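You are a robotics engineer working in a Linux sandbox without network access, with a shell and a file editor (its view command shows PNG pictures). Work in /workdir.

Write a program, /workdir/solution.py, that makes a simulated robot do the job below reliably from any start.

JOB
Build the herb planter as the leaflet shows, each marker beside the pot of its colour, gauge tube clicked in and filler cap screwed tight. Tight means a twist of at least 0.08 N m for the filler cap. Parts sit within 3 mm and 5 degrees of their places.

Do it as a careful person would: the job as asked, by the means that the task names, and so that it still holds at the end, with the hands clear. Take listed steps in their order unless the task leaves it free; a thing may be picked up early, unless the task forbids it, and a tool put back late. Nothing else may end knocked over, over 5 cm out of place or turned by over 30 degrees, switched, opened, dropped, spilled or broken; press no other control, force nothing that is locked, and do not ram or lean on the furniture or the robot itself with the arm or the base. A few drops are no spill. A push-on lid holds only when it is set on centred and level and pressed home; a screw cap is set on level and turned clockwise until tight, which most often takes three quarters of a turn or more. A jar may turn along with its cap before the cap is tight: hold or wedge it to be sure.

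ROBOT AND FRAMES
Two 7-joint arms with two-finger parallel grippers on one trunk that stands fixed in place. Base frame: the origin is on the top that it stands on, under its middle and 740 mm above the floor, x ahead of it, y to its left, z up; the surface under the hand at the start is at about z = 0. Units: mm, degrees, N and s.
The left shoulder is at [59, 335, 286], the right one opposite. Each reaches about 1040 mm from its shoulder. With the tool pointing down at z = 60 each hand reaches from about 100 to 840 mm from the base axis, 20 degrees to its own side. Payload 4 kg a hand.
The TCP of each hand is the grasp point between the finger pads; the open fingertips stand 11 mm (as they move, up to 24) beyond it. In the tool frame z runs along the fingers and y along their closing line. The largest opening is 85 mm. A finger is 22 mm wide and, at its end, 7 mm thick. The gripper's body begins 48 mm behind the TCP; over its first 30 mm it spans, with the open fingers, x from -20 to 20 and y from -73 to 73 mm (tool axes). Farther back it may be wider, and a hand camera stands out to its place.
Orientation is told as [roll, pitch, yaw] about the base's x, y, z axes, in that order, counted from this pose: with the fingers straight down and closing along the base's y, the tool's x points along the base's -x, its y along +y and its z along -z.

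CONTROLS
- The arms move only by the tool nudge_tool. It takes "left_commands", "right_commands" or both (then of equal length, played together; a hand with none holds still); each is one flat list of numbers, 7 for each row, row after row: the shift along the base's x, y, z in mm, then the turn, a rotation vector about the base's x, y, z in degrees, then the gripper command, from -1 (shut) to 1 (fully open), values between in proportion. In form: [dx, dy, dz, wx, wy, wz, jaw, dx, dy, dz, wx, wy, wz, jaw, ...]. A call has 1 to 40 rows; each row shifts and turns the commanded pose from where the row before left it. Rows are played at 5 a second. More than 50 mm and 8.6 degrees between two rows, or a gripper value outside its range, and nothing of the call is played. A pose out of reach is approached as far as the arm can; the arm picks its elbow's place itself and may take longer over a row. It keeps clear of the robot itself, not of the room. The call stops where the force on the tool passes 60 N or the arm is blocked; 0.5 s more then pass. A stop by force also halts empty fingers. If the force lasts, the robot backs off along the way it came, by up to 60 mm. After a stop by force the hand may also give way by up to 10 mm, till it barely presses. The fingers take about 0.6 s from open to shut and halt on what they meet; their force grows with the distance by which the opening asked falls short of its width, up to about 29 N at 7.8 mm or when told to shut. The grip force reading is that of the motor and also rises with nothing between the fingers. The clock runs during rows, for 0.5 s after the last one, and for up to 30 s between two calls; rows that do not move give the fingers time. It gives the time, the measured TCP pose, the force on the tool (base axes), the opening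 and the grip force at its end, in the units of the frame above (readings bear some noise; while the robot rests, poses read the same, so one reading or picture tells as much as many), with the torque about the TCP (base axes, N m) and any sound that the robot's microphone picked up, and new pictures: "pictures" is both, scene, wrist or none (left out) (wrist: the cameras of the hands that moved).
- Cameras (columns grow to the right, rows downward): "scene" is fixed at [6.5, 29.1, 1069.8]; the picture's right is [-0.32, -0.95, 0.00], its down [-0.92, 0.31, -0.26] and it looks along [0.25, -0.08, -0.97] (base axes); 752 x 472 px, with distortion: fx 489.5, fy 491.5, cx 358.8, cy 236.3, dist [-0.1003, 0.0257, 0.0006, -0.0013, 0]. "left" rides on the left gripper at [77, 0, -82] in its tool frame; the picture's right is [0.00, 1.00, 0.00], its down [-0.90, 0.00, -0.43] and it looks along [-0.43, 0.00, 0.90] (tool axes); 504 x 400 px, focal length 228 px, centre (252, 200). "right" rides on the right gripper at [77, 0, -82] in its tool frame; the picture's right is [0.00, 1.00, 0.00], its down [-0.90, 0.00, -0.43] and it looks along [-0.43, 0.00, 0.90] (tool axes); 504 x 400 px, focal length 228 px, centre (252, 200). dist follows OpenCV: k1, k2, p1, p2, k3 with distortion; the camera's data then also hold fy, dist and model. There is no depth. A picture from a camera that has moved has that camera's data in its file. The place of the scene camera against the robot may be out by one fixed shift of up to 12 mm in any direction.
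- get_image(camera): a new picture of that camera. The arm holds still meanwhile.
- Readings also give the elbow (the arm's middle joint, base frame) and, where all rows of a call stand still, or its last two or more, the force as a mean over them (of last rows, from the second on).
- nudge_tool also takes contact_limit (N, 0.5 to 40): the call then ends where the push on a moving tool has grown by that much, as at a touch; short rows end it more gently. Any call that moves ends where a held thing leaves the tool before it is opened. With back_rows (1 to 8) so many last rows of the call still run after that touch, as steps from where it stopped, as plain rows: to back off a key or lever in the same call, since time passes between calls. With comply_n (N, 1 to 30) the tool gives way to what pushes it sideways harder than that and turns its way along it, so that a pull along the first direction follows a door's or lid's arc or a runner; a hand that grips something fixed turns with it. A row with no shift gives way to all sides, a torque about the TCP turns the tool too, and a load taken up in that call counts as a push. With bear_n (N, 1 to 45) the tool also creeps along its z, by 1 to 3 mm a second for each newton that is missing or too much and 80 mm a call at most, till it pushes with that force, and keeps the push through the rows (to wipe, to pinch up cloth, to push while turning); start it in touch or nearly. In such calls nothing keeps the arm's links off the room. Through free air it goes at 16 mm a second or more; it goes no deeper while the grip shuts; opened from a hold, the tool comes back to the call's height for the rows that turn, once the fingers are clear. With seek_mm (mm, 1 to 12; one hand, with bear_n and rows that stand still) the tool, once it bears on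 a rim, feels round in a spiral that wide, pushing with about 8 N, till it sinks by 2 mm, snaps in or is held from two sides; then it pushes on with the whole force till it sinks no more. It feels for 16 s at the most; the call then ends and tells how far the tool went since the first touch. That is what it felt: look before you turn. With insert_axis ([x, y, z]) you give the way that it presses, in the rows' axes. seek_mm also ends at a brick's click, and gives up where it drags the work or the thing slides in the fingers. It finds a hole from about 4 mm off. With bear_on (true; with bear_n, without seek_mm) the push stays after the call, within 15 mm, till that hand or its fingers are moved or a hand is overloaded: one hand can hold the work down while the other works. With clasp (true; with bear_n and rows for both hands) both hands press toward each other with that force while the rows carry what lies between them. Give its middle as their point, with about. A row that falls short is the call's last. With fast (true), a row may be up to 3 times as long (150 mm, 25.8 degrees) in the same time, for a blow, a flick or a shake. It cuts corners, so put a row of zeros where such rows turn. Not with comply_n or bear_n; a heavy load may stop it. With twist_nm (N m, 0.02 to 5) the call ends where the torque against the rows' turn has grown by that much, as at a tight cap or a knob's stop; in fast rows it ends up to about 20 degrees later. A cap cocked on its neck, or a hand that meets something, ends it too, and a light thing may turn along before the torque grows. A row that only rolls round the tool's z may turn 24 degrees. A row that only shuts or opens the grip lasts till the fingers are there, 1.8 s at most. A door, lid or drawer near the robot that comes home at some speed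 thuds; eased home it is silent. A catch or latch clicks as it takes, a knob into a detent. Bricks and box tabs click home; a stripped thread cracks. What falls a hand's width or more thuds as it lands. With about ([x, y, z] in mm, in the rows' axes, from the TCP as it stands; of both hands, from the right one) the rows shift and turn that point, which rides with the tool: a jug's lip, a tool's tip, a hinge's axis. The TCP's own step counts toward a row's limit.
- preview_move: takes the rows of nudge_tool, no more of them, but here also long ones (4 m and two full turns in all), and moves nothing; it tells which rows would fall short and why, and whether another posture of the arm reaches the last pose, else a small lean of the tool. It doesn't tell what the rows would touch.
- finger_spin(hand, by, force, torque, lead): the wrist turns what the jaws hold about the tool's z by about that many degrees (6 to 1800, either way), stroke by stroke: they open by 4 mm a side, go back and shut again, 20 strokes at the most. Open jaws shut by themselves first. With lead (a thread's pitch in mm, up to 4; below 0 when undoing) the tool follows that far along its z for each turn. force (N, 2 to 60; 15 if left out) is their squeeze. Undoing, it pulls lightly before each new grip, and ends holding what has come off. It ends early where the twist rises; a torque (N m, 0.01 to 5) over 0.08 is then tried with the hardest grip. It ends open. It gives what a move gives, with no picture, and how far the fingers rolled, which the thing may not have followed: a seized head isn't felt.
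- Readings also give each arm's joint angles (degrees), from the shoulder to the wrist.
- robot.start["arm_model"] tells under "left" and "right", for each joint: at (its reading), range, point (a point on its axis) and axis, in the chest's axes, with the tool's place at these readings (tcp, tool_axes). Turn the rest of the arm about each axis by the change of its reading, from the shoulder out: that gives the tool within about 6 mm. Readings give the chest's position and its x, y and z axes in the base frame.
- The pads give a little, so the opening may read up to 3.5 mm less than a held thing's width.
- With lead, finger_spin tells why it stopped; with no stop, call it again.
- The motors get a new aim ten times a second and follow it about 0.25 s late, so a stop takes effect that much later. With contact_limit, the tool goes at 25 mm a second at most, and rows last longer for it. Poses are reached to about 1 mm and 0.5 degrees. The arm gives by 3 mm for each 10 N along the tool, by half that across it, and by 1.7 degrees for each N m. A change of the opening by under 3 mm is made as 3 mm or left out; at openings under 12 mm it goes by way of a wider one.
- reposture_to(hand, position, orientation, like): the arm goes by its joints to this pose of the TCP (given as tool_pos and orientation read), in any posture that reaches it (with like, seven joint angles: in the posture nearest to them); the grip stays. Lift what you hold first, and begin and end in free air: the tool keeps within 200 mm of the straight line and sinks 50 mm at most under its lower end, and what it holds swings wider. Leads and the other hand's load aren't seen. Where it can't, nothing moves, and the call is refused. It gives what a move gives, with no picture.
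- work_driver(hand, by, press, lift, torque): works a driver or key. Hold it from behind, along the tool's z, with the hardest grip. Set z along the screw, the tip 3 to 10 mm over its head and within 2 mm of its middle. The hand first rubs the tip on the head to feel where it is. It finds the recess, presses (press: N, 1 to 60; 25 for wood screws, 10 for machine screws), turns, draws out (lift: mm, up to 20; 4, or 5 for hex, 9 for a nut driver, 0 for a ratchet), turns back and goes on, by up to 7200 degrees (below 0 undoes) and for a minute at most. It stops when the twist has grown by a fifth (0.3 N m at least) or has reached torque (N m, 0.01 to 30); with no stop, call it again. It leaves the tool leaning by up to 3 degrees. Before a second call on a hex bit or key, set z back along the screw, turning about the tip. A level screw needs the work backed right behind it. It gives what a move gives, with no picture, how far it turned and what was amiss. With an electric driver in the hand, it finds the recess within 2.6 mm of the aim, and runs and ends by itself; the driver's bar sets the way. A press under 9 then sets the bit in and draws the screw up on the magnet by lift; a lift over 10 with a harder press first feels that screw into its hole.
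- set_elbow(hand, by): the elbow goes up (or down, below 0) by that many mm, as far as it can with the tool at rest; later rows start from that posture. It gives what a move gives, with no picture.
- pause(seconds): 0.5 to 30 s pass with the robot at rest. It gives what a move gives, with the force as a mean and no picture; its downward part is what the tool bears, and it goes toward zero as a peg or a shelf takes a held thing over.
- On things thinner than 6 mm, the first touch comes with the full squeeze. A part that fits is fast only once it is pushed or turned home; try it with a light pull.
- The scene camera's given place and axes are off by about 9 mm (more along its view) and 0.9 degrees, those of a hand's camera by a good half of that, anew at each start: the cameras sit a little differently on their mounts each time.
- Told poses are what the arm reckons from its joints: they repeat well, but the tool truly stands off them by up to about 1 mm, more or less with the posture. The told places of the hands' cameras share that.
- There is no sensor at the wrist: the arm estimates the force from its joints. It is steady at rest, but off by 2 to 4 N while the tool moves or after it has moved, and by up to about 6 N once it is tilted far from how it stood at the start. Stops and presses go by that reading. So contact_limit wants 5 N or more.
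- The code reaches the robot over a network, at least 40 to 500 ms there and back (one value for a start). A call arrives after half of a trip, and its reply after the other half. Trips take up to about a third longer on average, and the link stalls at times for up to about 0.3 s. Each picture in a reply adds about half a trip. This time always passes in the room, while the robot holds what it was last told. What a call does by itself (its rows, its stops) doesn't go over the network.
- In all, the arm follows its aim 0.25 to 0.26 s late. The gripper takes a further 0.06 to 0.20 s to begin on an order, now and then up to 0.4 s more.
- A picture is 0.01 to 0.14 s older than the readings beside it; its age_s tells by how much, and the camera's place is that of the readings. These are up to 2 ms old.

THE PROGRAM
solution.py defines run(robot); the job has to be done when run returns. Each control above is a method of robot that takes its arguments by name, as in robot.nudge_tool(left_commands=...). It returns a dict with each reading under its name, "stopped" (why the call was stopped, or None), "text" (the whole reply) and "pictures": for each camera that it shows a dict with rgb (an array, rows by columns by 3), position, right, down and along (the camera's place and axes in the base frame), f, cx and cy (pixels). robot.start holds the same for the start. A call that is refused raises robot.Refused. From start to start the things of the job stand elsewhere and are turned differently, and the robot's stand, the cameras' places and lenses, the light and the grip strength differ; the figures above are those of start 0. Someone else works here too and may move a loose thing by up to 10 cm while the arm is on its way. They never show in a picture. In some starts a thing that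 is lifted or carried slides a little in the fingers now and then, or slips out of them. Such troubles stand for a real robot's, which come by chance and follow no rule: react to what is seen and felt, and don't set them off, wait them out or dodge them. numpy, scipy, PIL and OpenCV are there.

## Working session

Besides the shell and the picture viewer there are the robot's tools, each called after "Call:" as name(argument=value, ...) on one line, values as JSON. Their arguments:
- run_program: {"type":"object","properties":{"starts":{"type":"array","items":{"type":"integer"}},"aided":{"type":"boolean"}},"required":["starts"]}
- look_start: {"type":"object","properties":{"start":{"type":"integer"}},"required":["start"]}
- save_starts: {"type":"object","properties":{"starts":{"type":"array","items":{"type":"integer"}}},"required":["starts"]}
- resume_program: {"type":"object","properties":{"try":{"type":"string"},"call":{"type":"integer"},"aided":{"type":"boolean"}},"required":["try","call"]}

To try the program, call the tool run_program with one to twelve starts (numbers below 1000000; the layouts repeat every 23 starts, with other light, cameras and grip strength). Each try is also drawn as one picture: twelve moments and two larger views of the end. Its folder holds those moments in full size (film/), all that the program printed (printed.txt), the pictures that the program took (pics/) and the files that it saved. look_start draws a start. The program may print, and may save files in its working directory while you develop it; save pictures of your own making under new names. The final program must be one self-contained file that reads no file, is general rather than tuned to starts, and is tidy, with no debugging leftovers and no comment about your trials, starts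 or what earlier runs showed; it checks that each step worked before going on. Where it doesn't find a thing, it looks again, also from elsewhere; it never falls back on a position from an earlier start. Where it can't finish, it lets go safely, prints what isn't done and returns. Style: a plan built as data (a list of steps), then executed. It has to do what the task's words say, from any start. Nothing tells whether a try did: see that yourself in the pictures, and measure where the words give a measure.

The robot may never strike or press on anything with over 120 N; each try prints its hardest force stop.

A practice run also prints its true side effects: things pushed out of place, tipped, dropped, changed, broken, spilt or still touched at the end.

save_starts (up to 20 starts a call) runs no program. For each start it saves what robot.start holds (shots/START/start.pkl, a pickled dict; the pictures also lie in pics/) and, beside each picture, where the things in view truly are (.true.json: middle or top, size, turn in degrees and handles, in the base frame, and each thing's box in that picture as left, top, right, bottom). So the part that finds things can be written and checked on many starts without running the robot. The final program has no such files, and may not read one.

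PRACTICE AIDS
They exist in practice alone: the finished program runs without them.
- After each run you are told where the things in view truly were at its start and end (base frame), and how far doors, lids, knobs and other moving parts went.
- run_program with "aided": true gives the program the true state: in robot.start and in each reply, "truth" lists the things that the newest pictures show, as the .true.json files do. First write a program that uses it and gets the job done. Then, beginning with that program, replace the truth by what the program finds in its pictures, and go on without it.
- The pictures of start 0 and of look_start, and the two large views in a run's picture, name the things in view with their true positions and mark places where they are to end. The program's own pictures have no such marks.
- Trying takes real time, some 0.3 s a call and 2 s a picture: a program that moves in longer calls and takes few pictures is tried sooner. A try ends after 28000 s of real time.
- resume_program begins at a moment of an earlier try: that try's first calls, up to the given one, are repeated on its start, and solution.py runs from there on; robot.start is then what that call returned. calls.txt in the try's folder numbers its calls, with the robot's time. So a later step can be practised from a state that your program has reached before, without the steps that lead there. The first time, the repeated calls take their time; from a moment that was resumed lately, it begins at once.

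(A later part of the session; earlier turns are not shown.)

```bash
cd /workdir; grep -A400 'STEP 0' runs/014_start0/log.txt | cut -c1-200 | grep -v TOUCH
```

```text
STEP 0 wick call 54 t 169 cpu 55
   right cost 0.99 at [ 364.5 -362.7    1.6] lean 12 opening 32.0
   gather wick 0.50 [ 364.6 -362.6    0.1] 0 0 | 0.03 [ 311.2 -308.3   -0. ] 0 0
    refit wick 2 support 0.60 moved [-0.1 -0.1  0.3 -0.  -0.  -0. ] z 0.3
    judge 0.59
      truth wick [-0.6 -0.3 22.7] -104 0
    shut on 12.0 left 0.2 [-0.3  0.2 -0.4  0.2 -0.1 -0.2]
    in hand support 0.42 shift in tool [ 0.4 -0.2  0.3] [-0.2  0.1  0.2]
    goal cost 0.06 rise 18 [ 35.4  36.7   0.  110.3  -1.8  45.   -3.7]
    held 0.38 / 0.49 width 12.0 [ 0.1 -0.  -1.9] [ 0.   0.9 -0. ]
    refit tank 1 support 0.74 moved [-0.4  0.   0.5 -0.   0.   0. ] z 0.5
    held 0.48 / 0.49 width 12.0 [-0.9 -0.1  0.6] [ 0. -1. -0.]
    refit tank 2 support 0.72 moved [ 0.1 -0.1 -0.1 -0.   0.  -0.1] z 0.4
    lowered [0. 0. 0.] left -0.0 off [ 0.2  0.  -0.   0.   0.1  0.2] F [0.3 0.5 0.2]
    open T 0.31
    check support 0.67 judge 0.63 [-0.2 -0.4 -0.6  0.1  0.4 -0. ] felt [ 0.2  0.2 -0.   0.1 -0.1 -0.2]
      truth wick [-70.1  40.   26.6] -29 0
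STEP 1 wick call 69 t 234 cpu 56
   right cost 0.71 at [ 563.7 -534.3    1.7] lean 12 opening 32.0
   gather wick 0.70 [ 563.1 -534.1   -0.2] 0 0
    refit wick 2 support 0.67 moved [0.  0.  0.4 0.  0.  0. ] z 0.2
    judge 0.53
      truth wick [-0.1  0.1 22.8] 101 0
    shut on 12.0 left -0.2 [-0.4  0.8 -0.2 -0.   0.3 -0.3]
    in hand support 0.45 shift in tool [ 0.1 -0.6  0.3] [ 0.  -0.3  0.3]
    goal cost 0.08 rise 18 [ 25.7  33.4   0.  118.5   1.4  39.8   3.4]
    held 0.38 / 0.44 width 12.0 [ 0.1  0.1 -1.6] [-0.  1.  0.]
    refit tank 1 support 0.74 moved [ 0.   0.  -0.2 -0.   0.   0.1] z 0.2
    held 0.47 / 0.56 width 12.0 [-0.3  0.1 -0.9] [-0.  1.  0.]
    refit tank 2 support 0.72 moved [-0.  -0.1 -0.1  0.   0.  -0. ] z 0.2
    lowered [0. 0. 0.] left -0.1 off [ 0.1 -0.5  0.1 -0.   0.  -0.1] F [ 0.4 -1.   0.5]
    open T 0.25
    check support 0.67 judge 0.63 [-0.3 -0.1 -0.6  0.1  0.2 -0. ] felt [-0.   0.5 -0.1 -0.  -0.   0.1]
      truth wick [ 9.9 40.2 26.8] -154 0
STEP 2 wick call 85 t 271 cpu 57
   right cost 0.69 at [ 453.2 -386.2    1.6] lean 12 opening 32.0
   gather wick 0.64 [ 453.7 -386.8    1. ] 0 0 | 0.27 [ 513.8 -284.7   -0. ] -0 0
    refit wick 2 support 0.72 moved [-0.2  0.1 -0.6  0.   0.  -0. ] z 0.5
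    judge 0.68
      truth wick [-0.5  0.8 22.5] -138 0
    shut on 12.0 left 0.0 [-0.1  0.6 -0.4 -0.2  0.3 -0.2]
    in hand support 0.46 shift in tool [-0.2 -0.7  0.4] [ 0.2 -0.3  0.2]
    goal cost 0.08 rise 18 [ 38.1  30.9   0.  125.1 -12.7  34.  -26.8]
    held 0.43 / 0.66 width 12.0 [-0.2  0.  -1.6] [ 0.   0.6 -0. ]
    refit tank 1 support 0.80 moved [ 0.1  0.3 -0.2  0.  -0.   0.1] z -0.1
    held 0.45 / 0.50 width 12.0 [-0.2  0.1 -1.1] [-0.   1.2  0. ]
    refit tank 2 support 0.72 moved [ 0.4 -0.   0.3  0.   0.  -0.1] z 0.2
    lowered [0. 0. 0.] left 0.1 off [ 0.1 -0.8 -0.1  0.2  0.1 -0.1] F [ 0.7 -1.2 -1. ]
    open T 0.16
    check support 0.63 judge 0.60 [-0.1  0.5 -0.3 -0.   0.2  0. ] felt [ 0.9  0.5  0.1  0.1 -0.2  0. ]
      truth wick [-70.6 -40.2  26.8] -3 0
STEP 3 wick call 101 t 303 cpu 57
   left cost 1.13 at [ 121.6 -226.3    1.5] lean 12 opening 32.0
   gather wick 0.52 [ 122.  -226.9   -1.7] -0 0 | 0.13 [ 114.4 -154.8    0. ] 0 0
    refit wick 2 support 0.78 moved [ 0.1  0.3  0.3 -0.   0.  -0. ] z -1.5
    judge 0.70
      truth wick [-0.2  0.6 24.5] -168 0
    shut on 12.0 left 0.2 [-0.   0.7  0.6 -0.1 -0.  -0.1]
    in hand support 0.27 shift in tool [ 0.  -0.6 -0.6] [0.1 0.  0.1]
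    goal cost 0.02 rise 18 [-62.2  47.6   0.   84.7  16.3  45.2  96.1]
    held 0.40 / 0.65 width 12.0 [-0.3  0.1 -2.1] [-0.   0.9  0. ]
    refit tank 1 support 0.78 moved [-0.1  0.8 -0.8 -0.  -0.   0. ] z -0.6
    held 0.38 / 0.50 width 12.0 [-0.3  0.1 -2. ] [-0.   0.8  0. ]
    refit tank 2 support 0.72 moved [-0.1  0.   0.3 -0.   0.   0. ] z -0.3
    lowered [0. 0. 0.] left -0.2 off [-0.2 -0.5  0.2  0.1  0.1  0.2] F [ 0.3 -0.8  1.7]
    open T -0.02
    check support 0.66 judge 0.62 [-0.2 -0.1 -0.6  0.4  0.4 -0. ] felt [-0.3  0.5 -0.2  0.1 -0.1 -0.2]
      truth wick [  9.6 -40.8  27.3] -49 0
STEP 4 float call 118 t 342 cpu 58
   right cost 0.72 at [ 433.9 -606.9    4.3] lean 0 opening 25.6
   gather float 0.52 [ 433.6 -607.1    1.5] -0 0
    refit float 2 support 0.71 moved [-0.   0.   2.8  0.  -0.  -0. ] z 4.3
    judge 0.74
    shut on 6.0 left -0.2 [ 0.2  0.6  0.2  0.2  0.1 -0.2]
    in hand support 0.72 shift in tool [-0.5 -0.2 -0.2] [-0.2 -0.1  0.2]
    goal cost 0.59 rise 19 [ 12.1  21.5   0.  131.4  -0.4  26.9 -11.5]
    held 0.55 / 0.58 width 6.0 [-0.9 -0.   0.7] [ 0.  -0.6 -0. ]
    refit tank 1 support 0.71 moved [-0.3 -0.8  0.5 -0.   0.   0.2] z 0.2
    held 0.64 / 0.66 width 6.0 [-0.8 -0.   1. ] [ 0.  -0.6  0. ]
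    refit tank 2 support 0.71 moved [ 0.1 -0.2  0.2 -0.  -0.  -0.1] z 0.4
    lowered [0. 0. 0.] left 0.8 off [ 0.2 -0.5 -0.8  0.  -0.1  0.1] F [ 0.6 -2.5 -1. ]
    open T 0.16
    check support 0.69 judge 0.67 [-0.4  0.8  0.1  0.1  0.1 -0. ] felt [ 0.5 -0.1  0.8  0.1 -0.  -0.1]
STEP 5 deck call 135 t 382 cpu 59
   right cost 2.91 at [ 196.8 -536.    -0.2] lean 20 opening 32.0
   gather deck 0.86 [ 197.  -536.2   -0.1] 8 0 | 0.54 [ 137.4 -544.6   -0.1] -172 0
    refit deck 2 support 0.82 moved [ 0.2  0.1  0.2  0.   0.  -0. ] z 0.1
    judge 0.78
      truth planter deck [-0.   1.1 15.9] 0 0
    shut on 12.0 left -0.6 [-0.5  0.3  0.5  0.  -0.2 -0. ]
    in hand support 0.69 shift in tool [ 0.7 -0.1 -0.6] [0.  0.2 0.2]
    goal cost 1.88 rise 14 [  7.   19.6   0.  140.8 -51.1  26.1 -49.2]
    held 0.65 / 0.65 width 12.0 [-0.1  0.   0.1] [ 0. -0.  0.]
    lowered [0. 0. 0.] left -0.0 off [ 0.2 -0.2 -0.1 -0.1  0.1 -0. ] F [ 0.9 -1.2 -4.8]
    open T 0.07
    check support 0.79 judge 0.81 [-0.2 -0.1 -0.3  0.1  0.   0.1] felt [ 0.3  0.2 -0.  -0.  -0.1  0. ]
      truth planter tank [-0.3  0.1 29.6] 0 0
      truth planter deck [-0.3  0.1 68.6] 0 0
STEP 6 filler cap call 150 t 418 cpu 60
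   left cost 1.40 at [ 445.3 -121.9    0.7] lean 0 opening 60.6
   gather filler cap 0.72 [ 445.6 -122.8   -1.7] 0 0
    refit filler cap 2 support 0.71 moved [-0.1  0.   0.4 -0.   0.   0. ] z -1.2
    judge 0.61
    shut on 40.4 left -0.4 [ 0.7  0.7  1.1 -0.1  0.  -0.1]
    in hand support 0.45 shift in tool [-0.9 -0.2 -1.1] [ 0.1 -0.   0.1]
    goal cost 0.20 rise 17 [-71.   54.6   0.   59.6  -0.1  65.7 131.3]
    held 0.49 / 0.77 width 40.4 [-0.2  0.2 -0.5] [-0.   1.7 -0. ]
    refit deck 1 support 0.74 moved [-0.   0.2 -1.8  0.   0.   0.1] z 51.6
    held 0.47 / 0.65 width 40.4 [ 0.5  0.1 -1.3] [ 0.   1.7 -0. ]
    refit deck 2 support 0.72 moved [-0.4  0.5  1.3 -0.  -0.   0.1] z 52.9
    lowered [0. 0. 0.] left 7.5 off [-0.1  0.1 -7.5  0.1 -0.   0.2] F [-0.3  0.  -2.2]
    lowered [1.2 0.  0. ] left 4.1 off [ 0.4  0.3 -4.1  0.1 -0.1 -0.2] F [ 0.1 -0.8  0.5]
    regrip [-71.1  54.5  -0.9  59.2   0.8  66.3 130.9] 40.4 [ 266.2 -266.1   94.6] 0.16
    regrip [-71.1  54.5  -0.9  59.2   0.8  66.3 130.9] 40.4 [ 266.3 -266.1   94.7] 0.16
    regrip [-71.1  54.5  -0.9  59.2   0.8  66.3 130.9] 40.4 [ 266.2 -266.2   94.7] 0.16
    regrip [-71.1  54.5  -0.9  59.2   0.8  66.3 130.9] 40.4 [ 266.2 -266.2   94.7] 0.14
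    regrip [-71.1  54.5  -0.9  59.2   0.8  66.3 130.9] 40.4 [ 266.2 -266.2   94.7] 0.14
    regrip [-71.1  54.5  -0.9  59.2   0.8  66.3 130.9] 40.4 [ 266.2 -266.2   94.7] 0.12
    regrip [-71.1  54.5  -0.9  59.2   0.8  66.3 130.9] 40.4 [ 266.2 -266.2   94.7] 0.11
    regrip [-71.1  54.5  -0.9  59.2   0.8  66.3 130.9] 40.4 [ 266.2 -266.2   94.7] 0.13
    regrip [-71.1  54.5  -0.9  59.2   0.8  66.3 130.9] 40.4 [ 266.2 -266.2   94.7] 0.13
    regrip [-71.1  54.5  -0.9  59.2   0.8  66.3 130.9] 40.4 [ 266.2 -266.2   94.7] 0.1
    regrip [-71.1  54.5  -0.9  59.2   0.8  66.3 130.9] 40.4 [ 266.2 -266.2   94.7] 0.11
    regrip [-71.1  54.5  -0.9  59.2   0.8  66.3 130.9] 40.4 [ 266.2 -266.2   94.7] 0.09
    regrip [-71.1  54.5  -0.9  59.2   0.8  66.3 130.9] 40.4 [ 266.2 -266.2   94.7] 0.09
    regrip [-71.1  54.5  -0.9  59.2   0.8  66.3 130.8] 40.4 [ 266.2 -266.2   94.7] 0.07
    regrip [-71.1  54.5  -0.9  59.2   0.8  66.3 130.8] 40.4 [ 266.2 -266.2   94.7] 0.08
    regrip [-71.1  54.4  -0.9  59.2   0.8  66.3 130.8] 40.4 [ 266.2 -266.2   94.8] 0.09
    regrip [-71.1  54.4  -0.9  59.2   0.8  66.3 130.8] 40.4 [ 266.2 -266.2   94.8] 0.08
    regrip [-71.1  54.4  -0.9  59.2   0.8  66.3 130.8] 40.4 [ 266.2 -266.2   94.8] 0.09
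    regrip [-71.1  54.4  -0.9  59.2   0.8  66.3 130.8] 40.4 [ 266.2 -266.2   94.8] 0.09
    regrip [-71.1  54.4  -0.9  59.2   0.8  66.3 130.8] 40.4 [ 266.2 -266.2   94.8] 0.1
    regrip [-71.1  54.4  -0.9  59.2   0.8  66.3 130.8] 40.4 [ 266.2 -266.2   94.8] 0.08
    regrip [-71.1  54.4  -0.9  59.2   0.8  66.3 130.8] 40.4 [ 266.2 -266.2   94.8] 0.1
    regrip [-71.1  54.4  -0.9  59.2   0.8  66.3 130.8] 40.4 [ 266.2 -266.2   94.8] 0.1
    regrip [-71.1  54.4  -0.9  59.2   0.8  66.3 130.8] 40.4 [ 266.2 -266.2   94.8] 0.11
    regrip [-71.1  54.4  -0.9  59.2   0.8  66.3 130.8] 40.4 [ 266.2 -266.2   94.8] 0.09
    regrip [-71.1  54.4  -0.9  59.2   0.8  66.2 130.8] 40.4 [ 266.2 -266.2   94.8] 0.09
    regrip [-71.1  54.4  -0.9  59.2   0.8  66.2 130.8] 40.4 [ 266.2 -266.2   94.8] 0.08
    regrip [-71.2  54.4  -0.9  59.2   0.8  66.2 130.8] 40.4 [ 266.2 -266.2   94.9] 0.08
    regrip [-71.2  54.4  -0.9  59.2   0.8  66.2 130.8] 40.4 [ 266.2 -266.2   94.9] 0.07
    regrip [-71.2  54.4  -0.9  59.2   0.8  66.2 130.8] 40.4 [ 266.2 -266.2   94.9] 0.07
    regrip [-71.2  54.4  -0.9  59.2   0.8  66.2 130.8] 40.4 [ 266.2 -266.2   94.9] 0.07
    regrip [-71.2  54.4  -0.9  59.2   0.8  66.2 130.8] 40.4 [ 266.2 -266.2   94.9] 0.06
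    regrip [-71.2  54.4  -0.9  59.2   0.8  66.2 130.8] 40.4 [ 266.2 -266.2   94.9] 0.07
    regrip [-71.2  54.4  -0.9  59.2   0.8  66.2 130.8] 40.4 [ 266.2 -266.2   94.9] 0.06
    regrip [-71.2  54.4  -0.9  59.2   0.8  66.2 130.8] 40.4 [ 266.2 -266.2   94.9] 0.08
    regrip [-71.2  54.4  -0.9  59.2   0.8  66.2 130.8] 40.4 [ 266.2 -266.2   94.9] 0.08
    regrip [-71.2  54.4  -0.9  59.2   0.8  66.2 130.7] 40.4 [ 266.2 -266.2   94.9] 0.09
    regrip [-71.2  54.4  -0.9  59.2   0.8  66.2 130.7] 40.4 [ 266.2 -266.2   94.9] 0.07
    regrip [-71.2  54.4  -0.9  59.2   0.8  66.2 130.7] 40.4 [ 266.2 -266.2   94.9] 0.09
    regrip [-71.2  54.4  -0.9  59.3   0.8  66.2 130.7] 40.4 [ 266.2 -266.2   94.9] 0.07
    regrip [-71.2  54.4  -0.9  59.2   0.8  66.2 130.7] 40.4 [ 266.2 -266.2   94.9] 0.06
    regrip [-71.2  54.4  -0.9  59.2   0.8  66.2 130.7] 40.4 [ 266.1 -266.3   95. ] 0.07
    regrip [-71.2  54.4  -0.9  59.2   0.8  66.2 130.7] 40.4 [ 266.1 -266.3   94.9] 0.09
    regrip [-71.2  54.4  -0.9  59.3   0.8  66.2 130.7] 40.4 [ 266.1 -266.3   94.9] 0.08
    regrip [-71.2  54.4  -0.9  59.3   0.8  66.2 130.7] 40.4 [ 266.1 -266.3   94.9] 0.09
    regrip [-71.2  54.4  -0.9  59.3   0.8  66.2 130.7] 40.4 [ 266.1 -266.3   94.9] 0.1
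    regrip [-71.2  54.4  -0.9  59.3   0.8  66.2 130.7] 40.4 [ 266.1 -266.2   94.9] 0.09
    regrip [-71.2  54.4  -1.   59.3   0.8  66.2 131. ] 40.4 [ 266.2 -266.2   95. ] 0.11
    regrip [-71.2  54.4  -0.9  59.3   0.8  66.2 131. ] 40.4 [ 266.2 -266.2   95. ] 0.1
    regrip [-71.2  54.4  -1.   59.3   0.8  66.2 131. ] 40.4 [ 266.2 -266.2   95. ] 0.1
    regrip [-71.2  54.4  -0.9  59.3   0.8  66.2 131. ] 40.4 [ 266.2 -266.2   95. ] 0.1
    regrip [-71.2  54.4  -0.9  59.3   0.8  66.2 131. ] 40.4 [ 266.2 -266.2   95. ] 0.09
    regrip [-71.2  54.4  -0.9  59.3   0.8  66.2 131. ] 40.4 [ 266.2 -266.2   95. ] 0.07
    regrip [-71.2  54.4  -0.9  59.3   0.8  66.2 131. ] 40.4 [ 266.2 -266.2   95. ] 0.09
    regrip [-71.2  54.4  -0.9  59.3   0.8  66.2 131. ] 40.4 [ 266.2 -266.2   95. ] 0.07
    regrip [-71.2  54.4  -0.9  59.3   0.8  66.2 131. ] 40.4 [ 266.2 -266.2   95. ] 0.08
    regrip [-71.2  54.4  -0.9  59.3   0.8  66.2 131. ] 40.4 [ 266.2 -266.2   95. ] 0.08
    regrip [-71.2  54.4  -0.9  59.3   0.8  66.2 131. ] 40.4 [ 266.2 -266.2   95. ] 0.07
    regrip [-71.2  54.4  -0.9  59.3   0.8  66.2 131. ] 40.4 [ 266.2 -266.2   95. ] 0.07
    regrip [-71.2  54.4  -0.9  59.3   0.8  66.2 131. ] 40.4 [ 266.2 -266.2   95. ] 0.05
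    regrip [-71.2  54.4  -0.9  59.3   0.8  66.2 131. ] 40.4 [ 266.2 -266.2   95. ] 0.06
    regrip [-71.2  54.4  -0.9  59.3   0.8  66.2 131. ] 40.4 [ 266.2 -266.2   95. ] 0.08
    regrip [-71.2  54.4  -0.9  59.3   0.8  66.2 131. ] 40.4 [ 266.2 -266.2   95. ] 0.07
    regrip [-71.2  54.4  -0.9  59.3   0.8  66.2 131. ] 40.4 [ 266.2 -266.2   95. ] 0.04
    regrip [-71.2  54.4  -0.9  59.3   0.8  66.2 131. ] 40.4 [ 266.2 -266.2   95. ] 0.07
    regrip [-71.2  54.4  -0.9  59.3   0.8  66.2 131. ] 40.4 [ 266.2 -266.2   95. ] 0.07
    regrip [-71.2  54.4  -1.   59.3   0.8  66.2 131. ] 40.4 [ 266.2 -266.2   95. ] 0.08
    regrip [-71.2  54.4  -0.9  59.3   0.8  66.2 131. ] 40.4 [ 266.2 -266.2   95. ] 0.06
    regrip [-71.2  54.4  -0.9  59.3   0.8  66.2 131. ] 40.4 [ 266.2 -266.2   95. ] 0.07
    regrip [-71.2  54.4  -0.9  59.3   0.8  66.2 131. ] 40.4 [ 266.2 -266.2   95. ] 0.07
    regrip [-71.2  54.4  -0.9  59.3   0.8  66.2 130.9] 40.4 [ 266.2 -266.2   95. ] 0.06
    regrip [-71.2  54.4  -0.9  59.3   0.8  66.2 130.9] 40.4 [ 266.2 -266.2   95. ] 0.05
    regrip [-71.2  54.4  -0.9  59.3   0.8  66.2 130.9] 40.4 [ 266.2 -266.2   95. ] 0.05
    regrip [-71.2  54.4  -0.9  59.3   0.8  66.2 130.9] 40.4 [ 266.2 -266.1   95. ] 0.06
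    regrip [-71.2  54.4  -0.9  59.3   0.8  66.2 130.9] 40.4 [ 266.2 -266.1   95. ] 0.07
    regrip [-71.2  54.4  -0.9  59.3   0.8  66.2 130.9] 40.4 [ 266.2 -266.1   95. ] 0.07
    regrip [-71.2  54.4  -0.9  59.3   0.8  66.2 130.9] 40.4 [ 266.2 -266.1   95. ] 0.09
    regrip [-71.2  54.4  -0.9  59.3   0.8  66.2 130.9] 40.4 [ 266.2 -266.1   95. ] 0.08
    regrip [-71.2  54.4  -0.9  59.3   0.8  66.2 130.9] 40.4 [ 266.2 -266.1   95.1] 0.09
    regrip [-71.2  54.4  -0.9  59.3   0.8  66.2 130.9] 40.4 [ 266.2 -266.1   95.1] 0.08
    regrip [-71.2  54.4  -0.9  59.3   0.8  66.2 130.9] 40.4 [ 266.2 -266.2   95.1] 0.08
    regrip [-71.2  54.4  -0.9  59.3   0.8  66.2 130.9] 40.4 [ 266.2 -266.2   95.1] 0.08
    regrip [-71.2  54.4  -0.9  59.3   0.8  66.2 130.9] 40.4 [ 266.2 -266.1   95.1] 0.07
    regrip [-71.2  54.4  -0.9  59.3   0.8  66.2 130.9] 40.4 [ 266.2 -266.1   95.1] 0.07
    regrip [-71.2  54.4  -0.9  59.3   0.8  66.2 130.9] 40.4 [ 266.2 -266.1   95.1] 0.04
    regrip [-71.2  54.4  -0.9  59.3   0.8  66.2 130.9] 40.4 [ 266.2 -266.1   95.1] 0.03
    regrip [-71.2  54.4  -0.9  59.3   0.8  66.2 130.9] 40.4 [ 266.2 -266.1   95.1] 0.0
    regrip [-71.2  54.4  -0.9  59.3   0.8  66.2 130.9] 40.4 [ 266.2 -266.1   95.1] 0.01
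    regrip [-71.2  54.4  -0.9  59.3   0.8  66.2 130.9] 40.4 [ 266.3 -266.1   95.1] 0.0
    regrip [-71.2  54.4  -0.9  59.3   0.8  66.2 130.8] 40.4 [ 266.3 -266.1   95.1] 0.02
    regrip [-71.2  54.4  -0.9  59.3   0.8  66.2 130.8] 40.4 [ 266.3 -266.1   95.1] 0.01
    regrip [-71.2  54.4  -1.   59.3   0.8  66.2 130.8] 40.4 [ 266.5 -266.1   94.8] -0.02
    regrip [-71.2  54.4  -1.   59.3   0.8  66.2 130.8] 40.4 [ 266.5 -266.1   94.8] -0.01
< truncated lines 207-225 >
... regrip [-71.2  54.4  -1.   59.3   0.8  66.2 130.7] 40.4 [ 266.6 -266.    94.9] 0.0
    regrip [-71.2  54.4  -1.   59.3   0.8  66.2 130.7] 40.4 [ 266.6 -266.    94.9] -0.01
    regrip [-71.2  54.4  -1.   59.3   0.8  66.2 130.7] 40.4 [ 266.6 -266.    94.9] -0.01
    regrip [-71.2  54.4  -1.   59.3   0.8  66.2 130.7] 40.4 [ 266.6 -265.9   94.9] -0.01
    regrip [-71.3  54.4  -1.   59.4   0.8  66.1 130.8] 40.4 [ 266.4 -266.1   94.7] 0.03
    regrip [-71.3  54.4  -1.   59.3   0.8  66.1 130.8] 40.4 [ 266.5 -266.1   94.7] 0.02
    regrip [-71.3  54.4  -1.   59.3   0.8  66.1 130.8] 40.4 [ 266.5 -266.1   94.7] 0.04
    regrip [-71.3  54.4  -1.   59.3   0.8  66.1 130.7] 40.4 [ 266.5 -266.1   94.7] 0.04
    regrip [-71.3  54.4  -1.1  59.3   0.9  66.1 131.2] 40.4 [ 266.5 -266.1   94.7] 0.07
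    regrip [-71.3  54.4  -1.1  59.3   0.9  66.2 131.2] 40.4 [ 266.5 -266.1   94.7] 0.06
    regrip [-71.3  54.4  -1.1  59.3   0.9  66.2 131.2] 40.4 [ 266.5 -266.1   94.7] 0.07
    regrip [-71.3  54.4  -1.1  59.3   0.9  66.2 131.2] 40.4 [ 266.5 -266.    94.7] 0.06
    regrip [-71.3  54.4  -1.1  59.3   0.8  66.2 131.2] 40.4 [ 266.5 -266.    94.7] 0.07
    regrip [-71.3  54.4  -1.1  59.3   0.8  66.2 131.2] 40.4 [ 266.5 -266.    94.7] 0.08
    regrip [-71.3  54.4  -1.1  59.3   0.8  66.2 131.2] 40.4 [ 266.5 -266.    94.7] 0.05
    regrip [-71.3  54.4  -1.1  59.4   0.8  66.2 131.2] 40.4 [ 266.6 -266.    94.7] 0.07
    regrip [-71.3  54.4  -1.1  59.4   0.8  66.2 131.2] 40.4 [ 266.6 -266.    94.7] 0.07
    regrip [-71.3  54.4  -1.1  59.4   0.8  66.2 131.2] 40.4 [ 266.6 -266.    94.7] 0.07
    regrip [-71.3  54.4  -1.1  59.4   0.8  66.2 131.2] 40.4 [ 266.6 -266.    94.7] 0.07
    regrip [-71.4  54.4  -1.2  59.3   0.8  66.1 131.2] 40.4 [ 266.5 -266.1   94.5] 0.1
    regrip [-71.4  54.4  -1.2  59.3   0.8  66.2 131.2] 40.4 [ 266.5 -266.1   94.5] 0.11
    regrip [-71.4  54.4  -1.2  59.3   0.8  66.2 131.2] 40.4 [ 266.5 -266.    94.5] 0.11
    regrip [-71.4  54.4  -1.2  59.3   0.8  66.2 131.2] 40.4 [ 266.5 -266.    94.5] 0.1
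    regrip [-71.4  54.4  -1.2  59.3   0.8  66.2 131.2] 40.4 [ 266.5 -266.    94.5] 0.1
    regrip [-71.4  54.4  -1.2  59.3   0.8  66.2 131.2] 40.4 [ 266.5 -266.    94.5] 0.12
    regrip [-71.4  54.4  -1.2  59.3   0.8  66.2 131.2] 40.4 [ 266.5 -266.    94.5] 0.1
    regrip [-71.4  54.4  -1.2  59.3   0.8  66.2 131.2] 40.4 [ 266.5 -265.9   94.5] 0.11
    regrip [-71.4  54.4  -1.2  59.3   0.8  66.2 131.2] 40.4 [ 266.5 -266.    94.5] 0.11
    regrip [-71.4  54.4  -1.2  59.3   0.8  66.2 131.2] 40.4 [ 266.5 -266.    94.5] 0.11
    regrip [-71.4  54.4  -1.2  59.3   0.8  66.2 131.2] 40.4 [ 266.5 -265.9   94.5] 0.11
    regrip [-71.4  54.5  -1.2  59.    0.9  66.4 131.2] 40.4 [ 266.2 -266.6   94.8] 0.03
    regrip [-71.4  54.5  -1.2  59.    0.8  66.4 131.2] 40.4 [ 266.2 -266.6   94.9] 0.02
    regrip [-71.4  54.5  -1.2  59.1   0.8  66.4 131.2] 40.4 [ 266.3 -266.6   94.8] 0.02
    regrip [-71.4  54.5  -1.2  59.1   0.8  66.4 131.2] 40.4 [ 266.3 -266.6   94.8] 0.03
    regrip [-71.4  54.5  -1.2  59.1   0.8  66.4 131.2] 40.4 [ 266.3 -266.6   94.8] 0.02
    regrip [-71.4  54.5  -1.2  59.1   0.8  66.4 131.2] 40.4 [ 266.3 -266.6   94.9] 0.02
    regrip [-71.5  54.4  -1.2  59.2   0.8  66.3 131.2] 40.4 [ 265.7 -266.2   94.9] 0.06
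    regrip [-71.5  54.4  -1.2  59.2   0.8  66.3 131.2] 40.4 [ 265.8 -266.2   94.9] 0.06
    regrip [-71.5  54.4  -1.2  59.2   0.8  66.3 131.2] 40.4 [ 265.8 -266.2   94.9] 0.07
    regrip [-71.5  54.4  -1.2  59.2   0.8  66.3 131.2] 40.4 [ 265.8 -266.2   94.9] 0.07
    regrip [-71.5  54.4  -1.2  59.2   0.8  66.3 131.2] 40.4 [ 265.8 -266.2   94.9] 0.08
    regrip [-71.5  54.4  -1.2  59.2   0.8  66.3 131.2] 40.4 [ 265.8 -266.2   94.9] 0.08
    regrip [-71.5  54.4  -1.2  59.2   0.8  66.3 131.2] 40.4 [ 265.9 -266.1   94.9] 0.08
    regrip [-71.4  54.5  -1.2  59.1   0.9  66.5 131.1] 40.4 [ 265.9 -266.1   94.9] 0.05
    regrip [-71.4  54.5  -1.2  59.1   0.9  66.5 131.1] 40.4 [ 265.9 -266.1   94.9] 0.06
    regrip [-71.4  54.5  -1.2  59.    0.9  66.6 131.1] 40.4 [ 266.  -266.1   94.7] 0.07
    regrip [-71.4  54.5  -1.2  59.    0.9  66.6 131.1] 40.4 [ 266.  -266.1   94.7] 0.05
    regrip [-71.4  54.5  -1.2  59.    0.9  66.6 131.1] 40.4 [ 266.  -266.1   94.7] 0.04
    regrip [-71.4  54.5  -1.2  59.    0.9  66.6 131.1] 40.4 [ 266.  -266.1   94.7] 0.06
    regrip [-71.4  54.5  -1.2  59.    0.9  66.6 131.1] 40.4 [ 266.  -266.1   94.7] 0.05
    regrip [-71.4  54.5  -1.2  59.    0.9  66.6 131.1] 40.4 [ 266.  -266.1   94.7] 0.06
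    regrip [-71.4  54.5  -1.2  59.    0.9  66.6 131.1] 40.4 [ 266.  -266.1   94.7] 0.06
    regrip [-71.4  54.5  -1.2  59.    0.9  66.6 131.1] 40.4 [ 266.  -266.2   94.7] 0.06
    regrip [-71.4  54.5  -1.2  59.    0.9  66.6 131.1] 40.4 [ 266.1 -266.1   94.7] 0.04
    regrip [-71.4  54.5  -1.2  59.    0.9  66.5 131.1] 40.4 [ 266.1 -266.2   94.8] 0.07
    regrip [-71.4  54.5  -1.2  59.    0.9  66.5 131.1] 40.4 [ 266.1 -266.1   94.8] 0.06
    regrip [-71.4  54.5  -1.2  59.    0.9  66.5 131.1] 40.4 [ 266.1 -266.1   94.8] 0.05
    regrip [-71.4  54.5  -1.2  59.    0.9  66.5 131.1] 40.4 [ 266.1 -266.1   94.8] 0.05
    regrip [-71.4  54.5  -1.2  59.    0.9  66.5 131.1] 40.4 [ 266.2 -266.1   94.8] 0.06
    regrip [-71.4  54.5  -1.2  59.    0.9  66.5 131.1] 40.4 [ 266.2 -266.1   94.8] 0.05
    regrip [-71.4  54.5  -1.2  59.    0.9  66.5 131.1] 40.4 [ 266.3 -265.9   94.9] 0.06
    regrip [-71.4  54.5  -1.2  59.    0.9  66.5 131.1] 40.4 [ 266.3 -266.    94.9] 0.05
    regrip [-71.4  54.5  -1.2  59.    0.9  66.5 131.1] 40.4 [ 266.4 -266.    94.9] 0.06
    regrip [-71.4  54.5  -1.2  59.    0.9  66.5 131.1] 40.4 [ 266.4 -265.9   94.9] 0.08
    regrip [-71.4  54.5  -1.2  59.    0.9  66.5 131.1] 40.4 [ 266.4 -265.9   94.9] 0.06
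    regrip [-71.4  54.5  -1.2  59.    0.9  66.5 131. ] 40.4 [ 266.4 -265.9   94.9] 0.06
    regrip [-71.4  54.5  -1.2  59.    0.9  66.5 131. ] 40.4 [ 266.4 -265.9   94.9] 0.07
    regrip [-71.4  54.5  -1.2  59.    0.9  66.5 131. ] 40.4 [ 266.4 -265.9   94.9] 0.05
    regrip [-71.4  54.5  -1.2  59.    0.9  66.5 131. ] 40.4 [ 266.5 -265.9   94.9] 0.04
    regrip [-71.4  54.5  -1.2  59.    0.9  66.5 131. ] 40.4 [ 266.5 -265.9   94.9] 0.05
    regrip [-71.4  54.5  -1.2  59.    0.9  66.5 131. ] 40.4 [ 266.5 -265.9   94.9] 0.04
    regrip [-71.4  54.5  -1.2  59.    0.9  66.5 131. ] 40.4 [ 266.5 -265.9   94.9] 0.05
    regrip [-71.3  54.6  -1.2  58.9   0.9  66.7 131. ] 40.4 [ 266.6 -265.9   94.9] 0.09
    regrip [-71.3  54.6  -1.2  58.9   0.9  66.7 131. ] 40.4 [ 266.6 -265.9   94.9] 0.09
    regrip [-71.3  54.6  -1.2  58.9   0.9  66.7 131. ] 40.4 [ 266.6 -265.9   95. ] 0.08
    regrip [-71.3  54.6  -1.2  58.9   0.9  66.6 131. ] 40.4 [ 266.6 -265.9   95. ] 0.09
    regrip [-71.3  54.6  -1.2  58.9   0.9  66.6 130.9] 40.4 [ 266.6 -265.9   95. ] 0.09
    regrip [-71.3  54.6  -1.2  58.9   0.9  66.6 130.9] 40.4 [ 266.6 -265.9   95. ] 0.11
    regrip [-71.3  54.6  -1.2  58.9   0.9  66.6 130.9] 40.4 [ 266.6 -265.9   95. ] 0.1
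    regrip [-71.3  54.6  -1.2  58.9   0.9  66.6 130.9] 40.4 [ 266.7 -265.9   95. ] 0.09
    regrip [-71.3  54.5  -1.2  58.9   0.9  66.6 130.9] 40.4 [ 266.7 -265.9   95. ] 0.1
    regrip [-71.4  54.5  -1.2  59.    0.9  66.6 131. ] 40.4 [ 266.1 -266.    94.9] 0.11
    regrip [-71.4  54.5  -1.2  59.    0.9  66.6 131. ] 40.4 [ 266.2 -266.    95. ] 0.08
    regrip [-71.4  54.6  -1.2  58.9   0.9  66.7 130.9] 40.4 [ 266.1 -265.9   94.9] 0.08
    regrip [-71.4  54.6  -1.2  58.9   0.9  66.7 130.9] 40.4 [ 266.2 -265.9   95. ] 0.09
    regrip [-71.4  54.6  -1.2  58.9   0.9  66.7 130.9] 40.4 [ 266.2 -265.9   95. ] 0.08
    regrip [-71.4  54.6  -1.2  58.9   0.9  66.7 130.9] 40.4 [ 266.2 -265.9   95. ] 0.1
    regrip [-71.4  54.6  -1.2  58.9   0.9  66.7 130.9] 40.4 [ 266.2 -265.9   95. ] 0.08
    regrip [-71.3  54.6  -1.2  58.9   0.9  66.7 130.9] 40.4 [ 266.2 -265.9   95. ] 0.08
    regrip [-71.3  54.6  -1.2  58.9   0.9  66.7 130.9] 40.4 [ 266.2 -265.9   95. ] 0.09
    regrip [-71.3  54.6  -1.2  58.9   0.9  66.7 130.9] 40.4 [ 266.2 -265.9   95. ] 0.08
    regrip [-71.4  54.5  -1.2  59.    0.9  66.6 131. ] 40.4 [ 266.  -266.1   95. ] 0.03
    regrip [-71.4  54.5  -1.2  59.    0.9  66.6 130.9] 40.4 [ 266.1 -266.    95. ] 0.03
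    regrip [-71.4  54.5  -1.2  59.    0.9  66.6 130.9] 40.4 [ 266.  -266.    94.9] 0.03
    regrip [-71.4  54.5  -1.2  59.    0.9  66.6 130.9] 40.4 [ 266.1 -266.    95. ] 0.04
    regrip [-71.4  54.5  -1.2  59.    0.9  66.6 130.9] 40.4 [ 266.1 -266.    95. ] 0.04
    regrip [-71.4  54.5  -1.2  59.    0.9  66.6 130.9] 40.4 [ 266.1 -266.    95. ] 0.02
    regrip [-71.4  54.5  -1.2  59.    0.9  66.6 130.9] 40.4 [ 266.1 -266.    95. ] 0.03
    regrip [-71.4  54.5  -1.2  59.    0.9  66.6 130.9] 40.4 [ 266.1 -266.    95. ] 0.04
    regrip [-71.4  54.5  -1.2  59.    0.9  66.5 130.9] 40.4 [ 266.1 -266.    95. ] 0.02
    regrip [-71.4  54.5  -1.2  59.    0.9  66.5 130.9] 40.4 [ 266.1 -266.    95. ] 0.03
    regrip [-71.4  54.5  -1.2  59.    0.9  66.5 130.9] 40.4 [ 266.1 -266.    95. ] 0.01
    regrip [-71.4  54.5  -1.2  59.    0.9  66.5 130.9] 40.4 [ 266.1 -265.9   95. ] 0.03
    regrip [-71.4  54.5  -1.2  59.    0.9  66.6 130.9] 40.4 [ 266.1 -265.9   95. ] 0.03
    regrip [-71.4  54.6  -1.2  58.7   0.9  66.8 130.9] 40.4 [ 265.8 -266.6   94.8] -0.04
    regrip [-71.4  54.6  -1.2  58.7   0.9  66.8 130.9] 40.4 [ 265.9 -266.6   94.8] -0.03
    regrip [-71.4  54.6  -1.2  58.7   0.9  66.8 130.9] 40.4 [ 265.9 -266.6   94.8] -0.02
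    regrip [-71.4  54.6  -1.2  58.7   0.9  66.8 130.9] 40.4 [ 265.9 -266.6   94.9] -0.03
    regrip [-71.4  54.6  -1.2  58.7   0.9  66.8 130.9] 40.4 [ 265.9 -266.5   94.9] -0.04
    regrip [-71.4  54.6  -1.2  58.7   0.9  66.8 130.9] 40.4 [ 265.9 -266.5   94.9] -0.03
    regrip [-71.4  54.6  -1.2  58.7   0.9  66.8 130.9] 40.4 [ 265.9 -266.5   94.9] -0.06
    regrip [-71.4  54.6  -1.2  59.    0.9  66.5 130.9] 40.4 [ 265.9 -266.3   94.5] 0.02
    regrip [-71.4  54.6  -1.2  59.    0.9  66.5 130.9] 40.4 [ 265.9 -266.3   94.5] 0.01
    regrip [-71.4  54.6  -1.2  59.    0.9  66.5 130.9] 40.4 [ 265.9 -266.2   94.5] 0.01
    regrip [-71.4  54.6  -1.2  59.    0.9  66.5 130.9] 40.4 [ 265.9 -266.2   94.5] 0.01
    regrip [-71.4  54.6  -1.2  59.    0.9  66.5 130.9] 40.4 [ 265.9 -266.2   94.5] 0.01
    regrip [-71.4  54.6  -1.2  59.    0.9  66.5 130.9] 40.4 [ 265.9 -266.2   94.5] 0.0
    regrip [-71.4  54.6  -1.2  59.    0.9  66.5 130.9] 40.4 [ 266.  -266.2   94.5] 0.02
    regrip [-71.4  54.6  -1.2  59.    0.9  66.5 130.9] 40.4 [ 266.  -266.2   94.5] 0.03
    regrip [-71.4  54.6  -1.2  59.    0.9  66.5 130.9] 40.4 [ 266.  -266.2   94.5] 0.02
    regrip [-71.4  54.6  -1.2  59.    0.9  66.5 130.9] 40.4 [ 266.  -266.2   94.6] 0.02
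    regrip [-71.4  54.6  -1.2  58.8   0.9  66.7 130.8] 40.4 [ 266.  -266.1   94.5] 0.05
    regrip [-71.4  54.6  -1.2  58.9   0.9  66.7 130.8] 40.4 [ 266.1 -266.1   94.5] 0.03
    regrip [-71.4  54.6  -1.2  58.9   0.9  66.7 130.8] 40.4 [ 266.1 -266.1   94.5] 0.04
    regrip [-71.4  54.6  -1.2  58.8   0.9  66.7 130.8] 40.4 [ 266.2 -266.1   94.5] 0.04
    regrip [-71.4  54.6  -1.2  58.9   0.9  66.7 130.8] 40.4 [ 266.1 -266.1   94.5] 0.04
    regrip [-71.4  54.6  -1.2  58.9   0.9  66.7 130.8] 40.4 [ 266.2 -266.1   94.6] 0.05
    regrip [-71.4  54.6  -1.3  58.9   0.9  66.7 130.9] 40.4 [ 266.2 -266.1   94.7] 0.05
    regrip [-71.5  54.6  -1.3  58.9   0.9  66.6 130.9] 40.4 [ 266.2 -266.1   94.7] 0.02
    regrip [-71.5  54.6  -1.3  58.9   0.9  66.6 130.9] 40.4 [ 266.2 -266.1   94.7] 0.03
    regrip [-71.5  54.6  -1.3  58.9   0.9  66.6 130.8] 40.4 [ 266.3 -266.    94.7] 0.04
    regrip [-71.5  54.6  -1.3  58.9   0.9  66.6 130.8] 40.4 [ 266.3 -266.    94.7] 0.03
    regrip [-71.4  54.6  -1.2  58.8   0.9  66.8 130.8] 40.4 [ 266.3 -266.    94.7] 0.07
    regrip [-71.4  54.6  -1.2  58.8   0.9  66.8 130.8] 40.4 [ 266.3 -266.    94.7] 0.09
    regrip [-71.4  54.6  -1.2  58.8   0.9  66.8 130.8] 40.4 [ 266.4 -265.9   94.8] 0.08
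    regrip [-71.4  54.6  -1.2  58.8   0.9  66.8 130.8] 40.4 [ 266.4 -265.9   94.8] 0.1
    regrip [-71.4  54.6  -1.2  58.8   0.9  66.8 130.8] 40.4 [ 266.4 -265.9   94.8] 0.09
    regrip [-71.4  54.6  -1.2  58.8   0.9  66.8 130.8] 40.4 [ 266.4 -265.9   94.8] 0.1
    regrip [-71.4  54.6  -1.2  58.8   0.9  66.8 130.8] 40.4 [ 266.4 -265.9   94.8] 0.1
    regrip [-71.4  54.6  -1.2  58.8   0.9  66.8 130.8] 40.4 [ 266.5 -265.9   94.8] 0.1
    regrip [-71.4  54.6  -1.2  58.8   0.9  66.8 130.8] 40.4 [ 266.5 -265.9   94.8] 0.1
    regrip [-71.4  54.6  -1.2  58.7   1.   66.9 130.7] 40.4 [ 265.8 -266.6   95.3] 0.02
    regrip [-71.4  54.6  -1.2  58.9   0.9  66.6 130.8] 40.4 [ 266.2 -266.3   94.4] -0.03
    regrip [-71.4  54.6  -1.2  58.9   0.9  66.6 130.8] 40.4 [ 266.2 -266.3   94.4] -0.03
    regrip [-71.4  54.6  -1.2  58.9   0.9  66.6 130.8] 40.4 [ 266.2 -266.3   94.4] -0.01
    regrip [-71.4  54.6  -1.2  58.9   0.9  66.6 130.7] 40.4 [ 266.3 -266.3   94.4] -0.03
    regrip [-71.4  54.6  -1.2  58.9   0.9  66.6 130.7] 40.4 [ 266.3 -266.3   94.4] -0.02
    regrip [-71.4  54.6  -1.2  58.8   1.   66.7 130.7] 40.4 [ 266.3 -266.2   94.4] -0.01
    regrip [-71.4  54.6  -1.2  58.8   1.   66.7 130.7] 40.4 [ 266.3 -266.2   94.4] -0.01
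    regrip [-71.4  54.6  -1.2  58.8   1.   66.7 130.7] 40.4 [ 266.3 -266.2   94.4] -0.01
    regrip [-71.4  54.6  -1.2  58.8   1.   66.7 130.7] 40.4 [ 266.4 -266.2   94.4] -0.01
    regrip [-71.4  54.6  -1.2  58.8   1.   66.7 130.7] 40.4 [ 266.4 -266.2   94.5] 0.0
    regrip [-71.4  54.6  -1.2  58.8   1.   66.7 130.7] 40.4 [ 266.4 -266.2   94.5] 0.0
    regrip [-71.4  54.6  -1.2  58.8   1.   66.7 130.7] 40.4 [ 266.4 -266.2   94.5] -0.02
    regrip [-71.4  54.6  -1.2  58.8   1.   66.7 130.7] 40.4 [ 266.4 -266.2   94.5] 0.0
    regrip [-71.4  54.6  -1.2  58.8   1.   66.7 130.7] 40.4 [ 266.4 -266.2   94.5] 0.0
    regrip [-71.4  54.6  -1.2  58.8   1.   66.7 130.7] 40.4 [ 266.5 -266.2   94.5] 0.0
    regrip [-71.4  54.6  -1.2  58.8   1.   66.7 130.7] 40.4 [ 266.5 -266.2   94.5] 0.01
    regrip [-71.4  54.6  -1.3  58.9   0.9  66.7 130.7] 40.4 [ 266.3 -266.    94.6] 0.04
    regrip [-71.4  54.6  -1.3  58.9   0.9  66.7 130.7] 40.4 [ 266.3 -266.    94.6] -0.01
    regrip [-71.4  54.6  -1.3  58.9   0.9  66.7 130.7] 40.4 [ 266.3 -266.    94.6] 0.01
    regrip [-71.4  54.6  -1.3  58.9   0.9  66.7 130.7] 40.4 [ 266.4 -266.    94.6] 0.01
    regrip [-71.4  54.6  -1.3  58.9   0.9  66.7 130.7] 40.4 [ 266.4 -266.    94.6] 0.0
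    regrip [-71.4  54.6  -1.3  58.8   0.9  66.8 130.7] 40.4 [ 266.4 -266.    94.6] 0.04
    regrip [-71.4  54.6  -1.3  58.8   0.9  66.8 130.7] 40.4 [ 266.4 -266.    94.7] 0.07
    regrip [-71.4  54.6  -1.3  58.8   0.9  66.8 130.7] 40.4 [ 266.4 -265.9   94.7] 0.03
    regrip [-71.4  54.6  -1.3  58.8   0.9  66.8 130.7] 40.4 [ 266.5 -265.9   94.7] 0.05
    regrip [-71.4  54.6  -1.3  58.8   0.9  66.8 130.7] 40.4 [ 266.5 -265.9   94.7] 0.04
    regrip [-71.4  54.6  -1.3  58.8   0.9  66.8 130.7] 40.4 [ 266.2 -266.    94.9] 0.07
    regrip [-71.4  54.6  -1.3  58.8   0.9  66.8 130.6] 40.4 [ 266.2 -266.    94.9] 0.05
```

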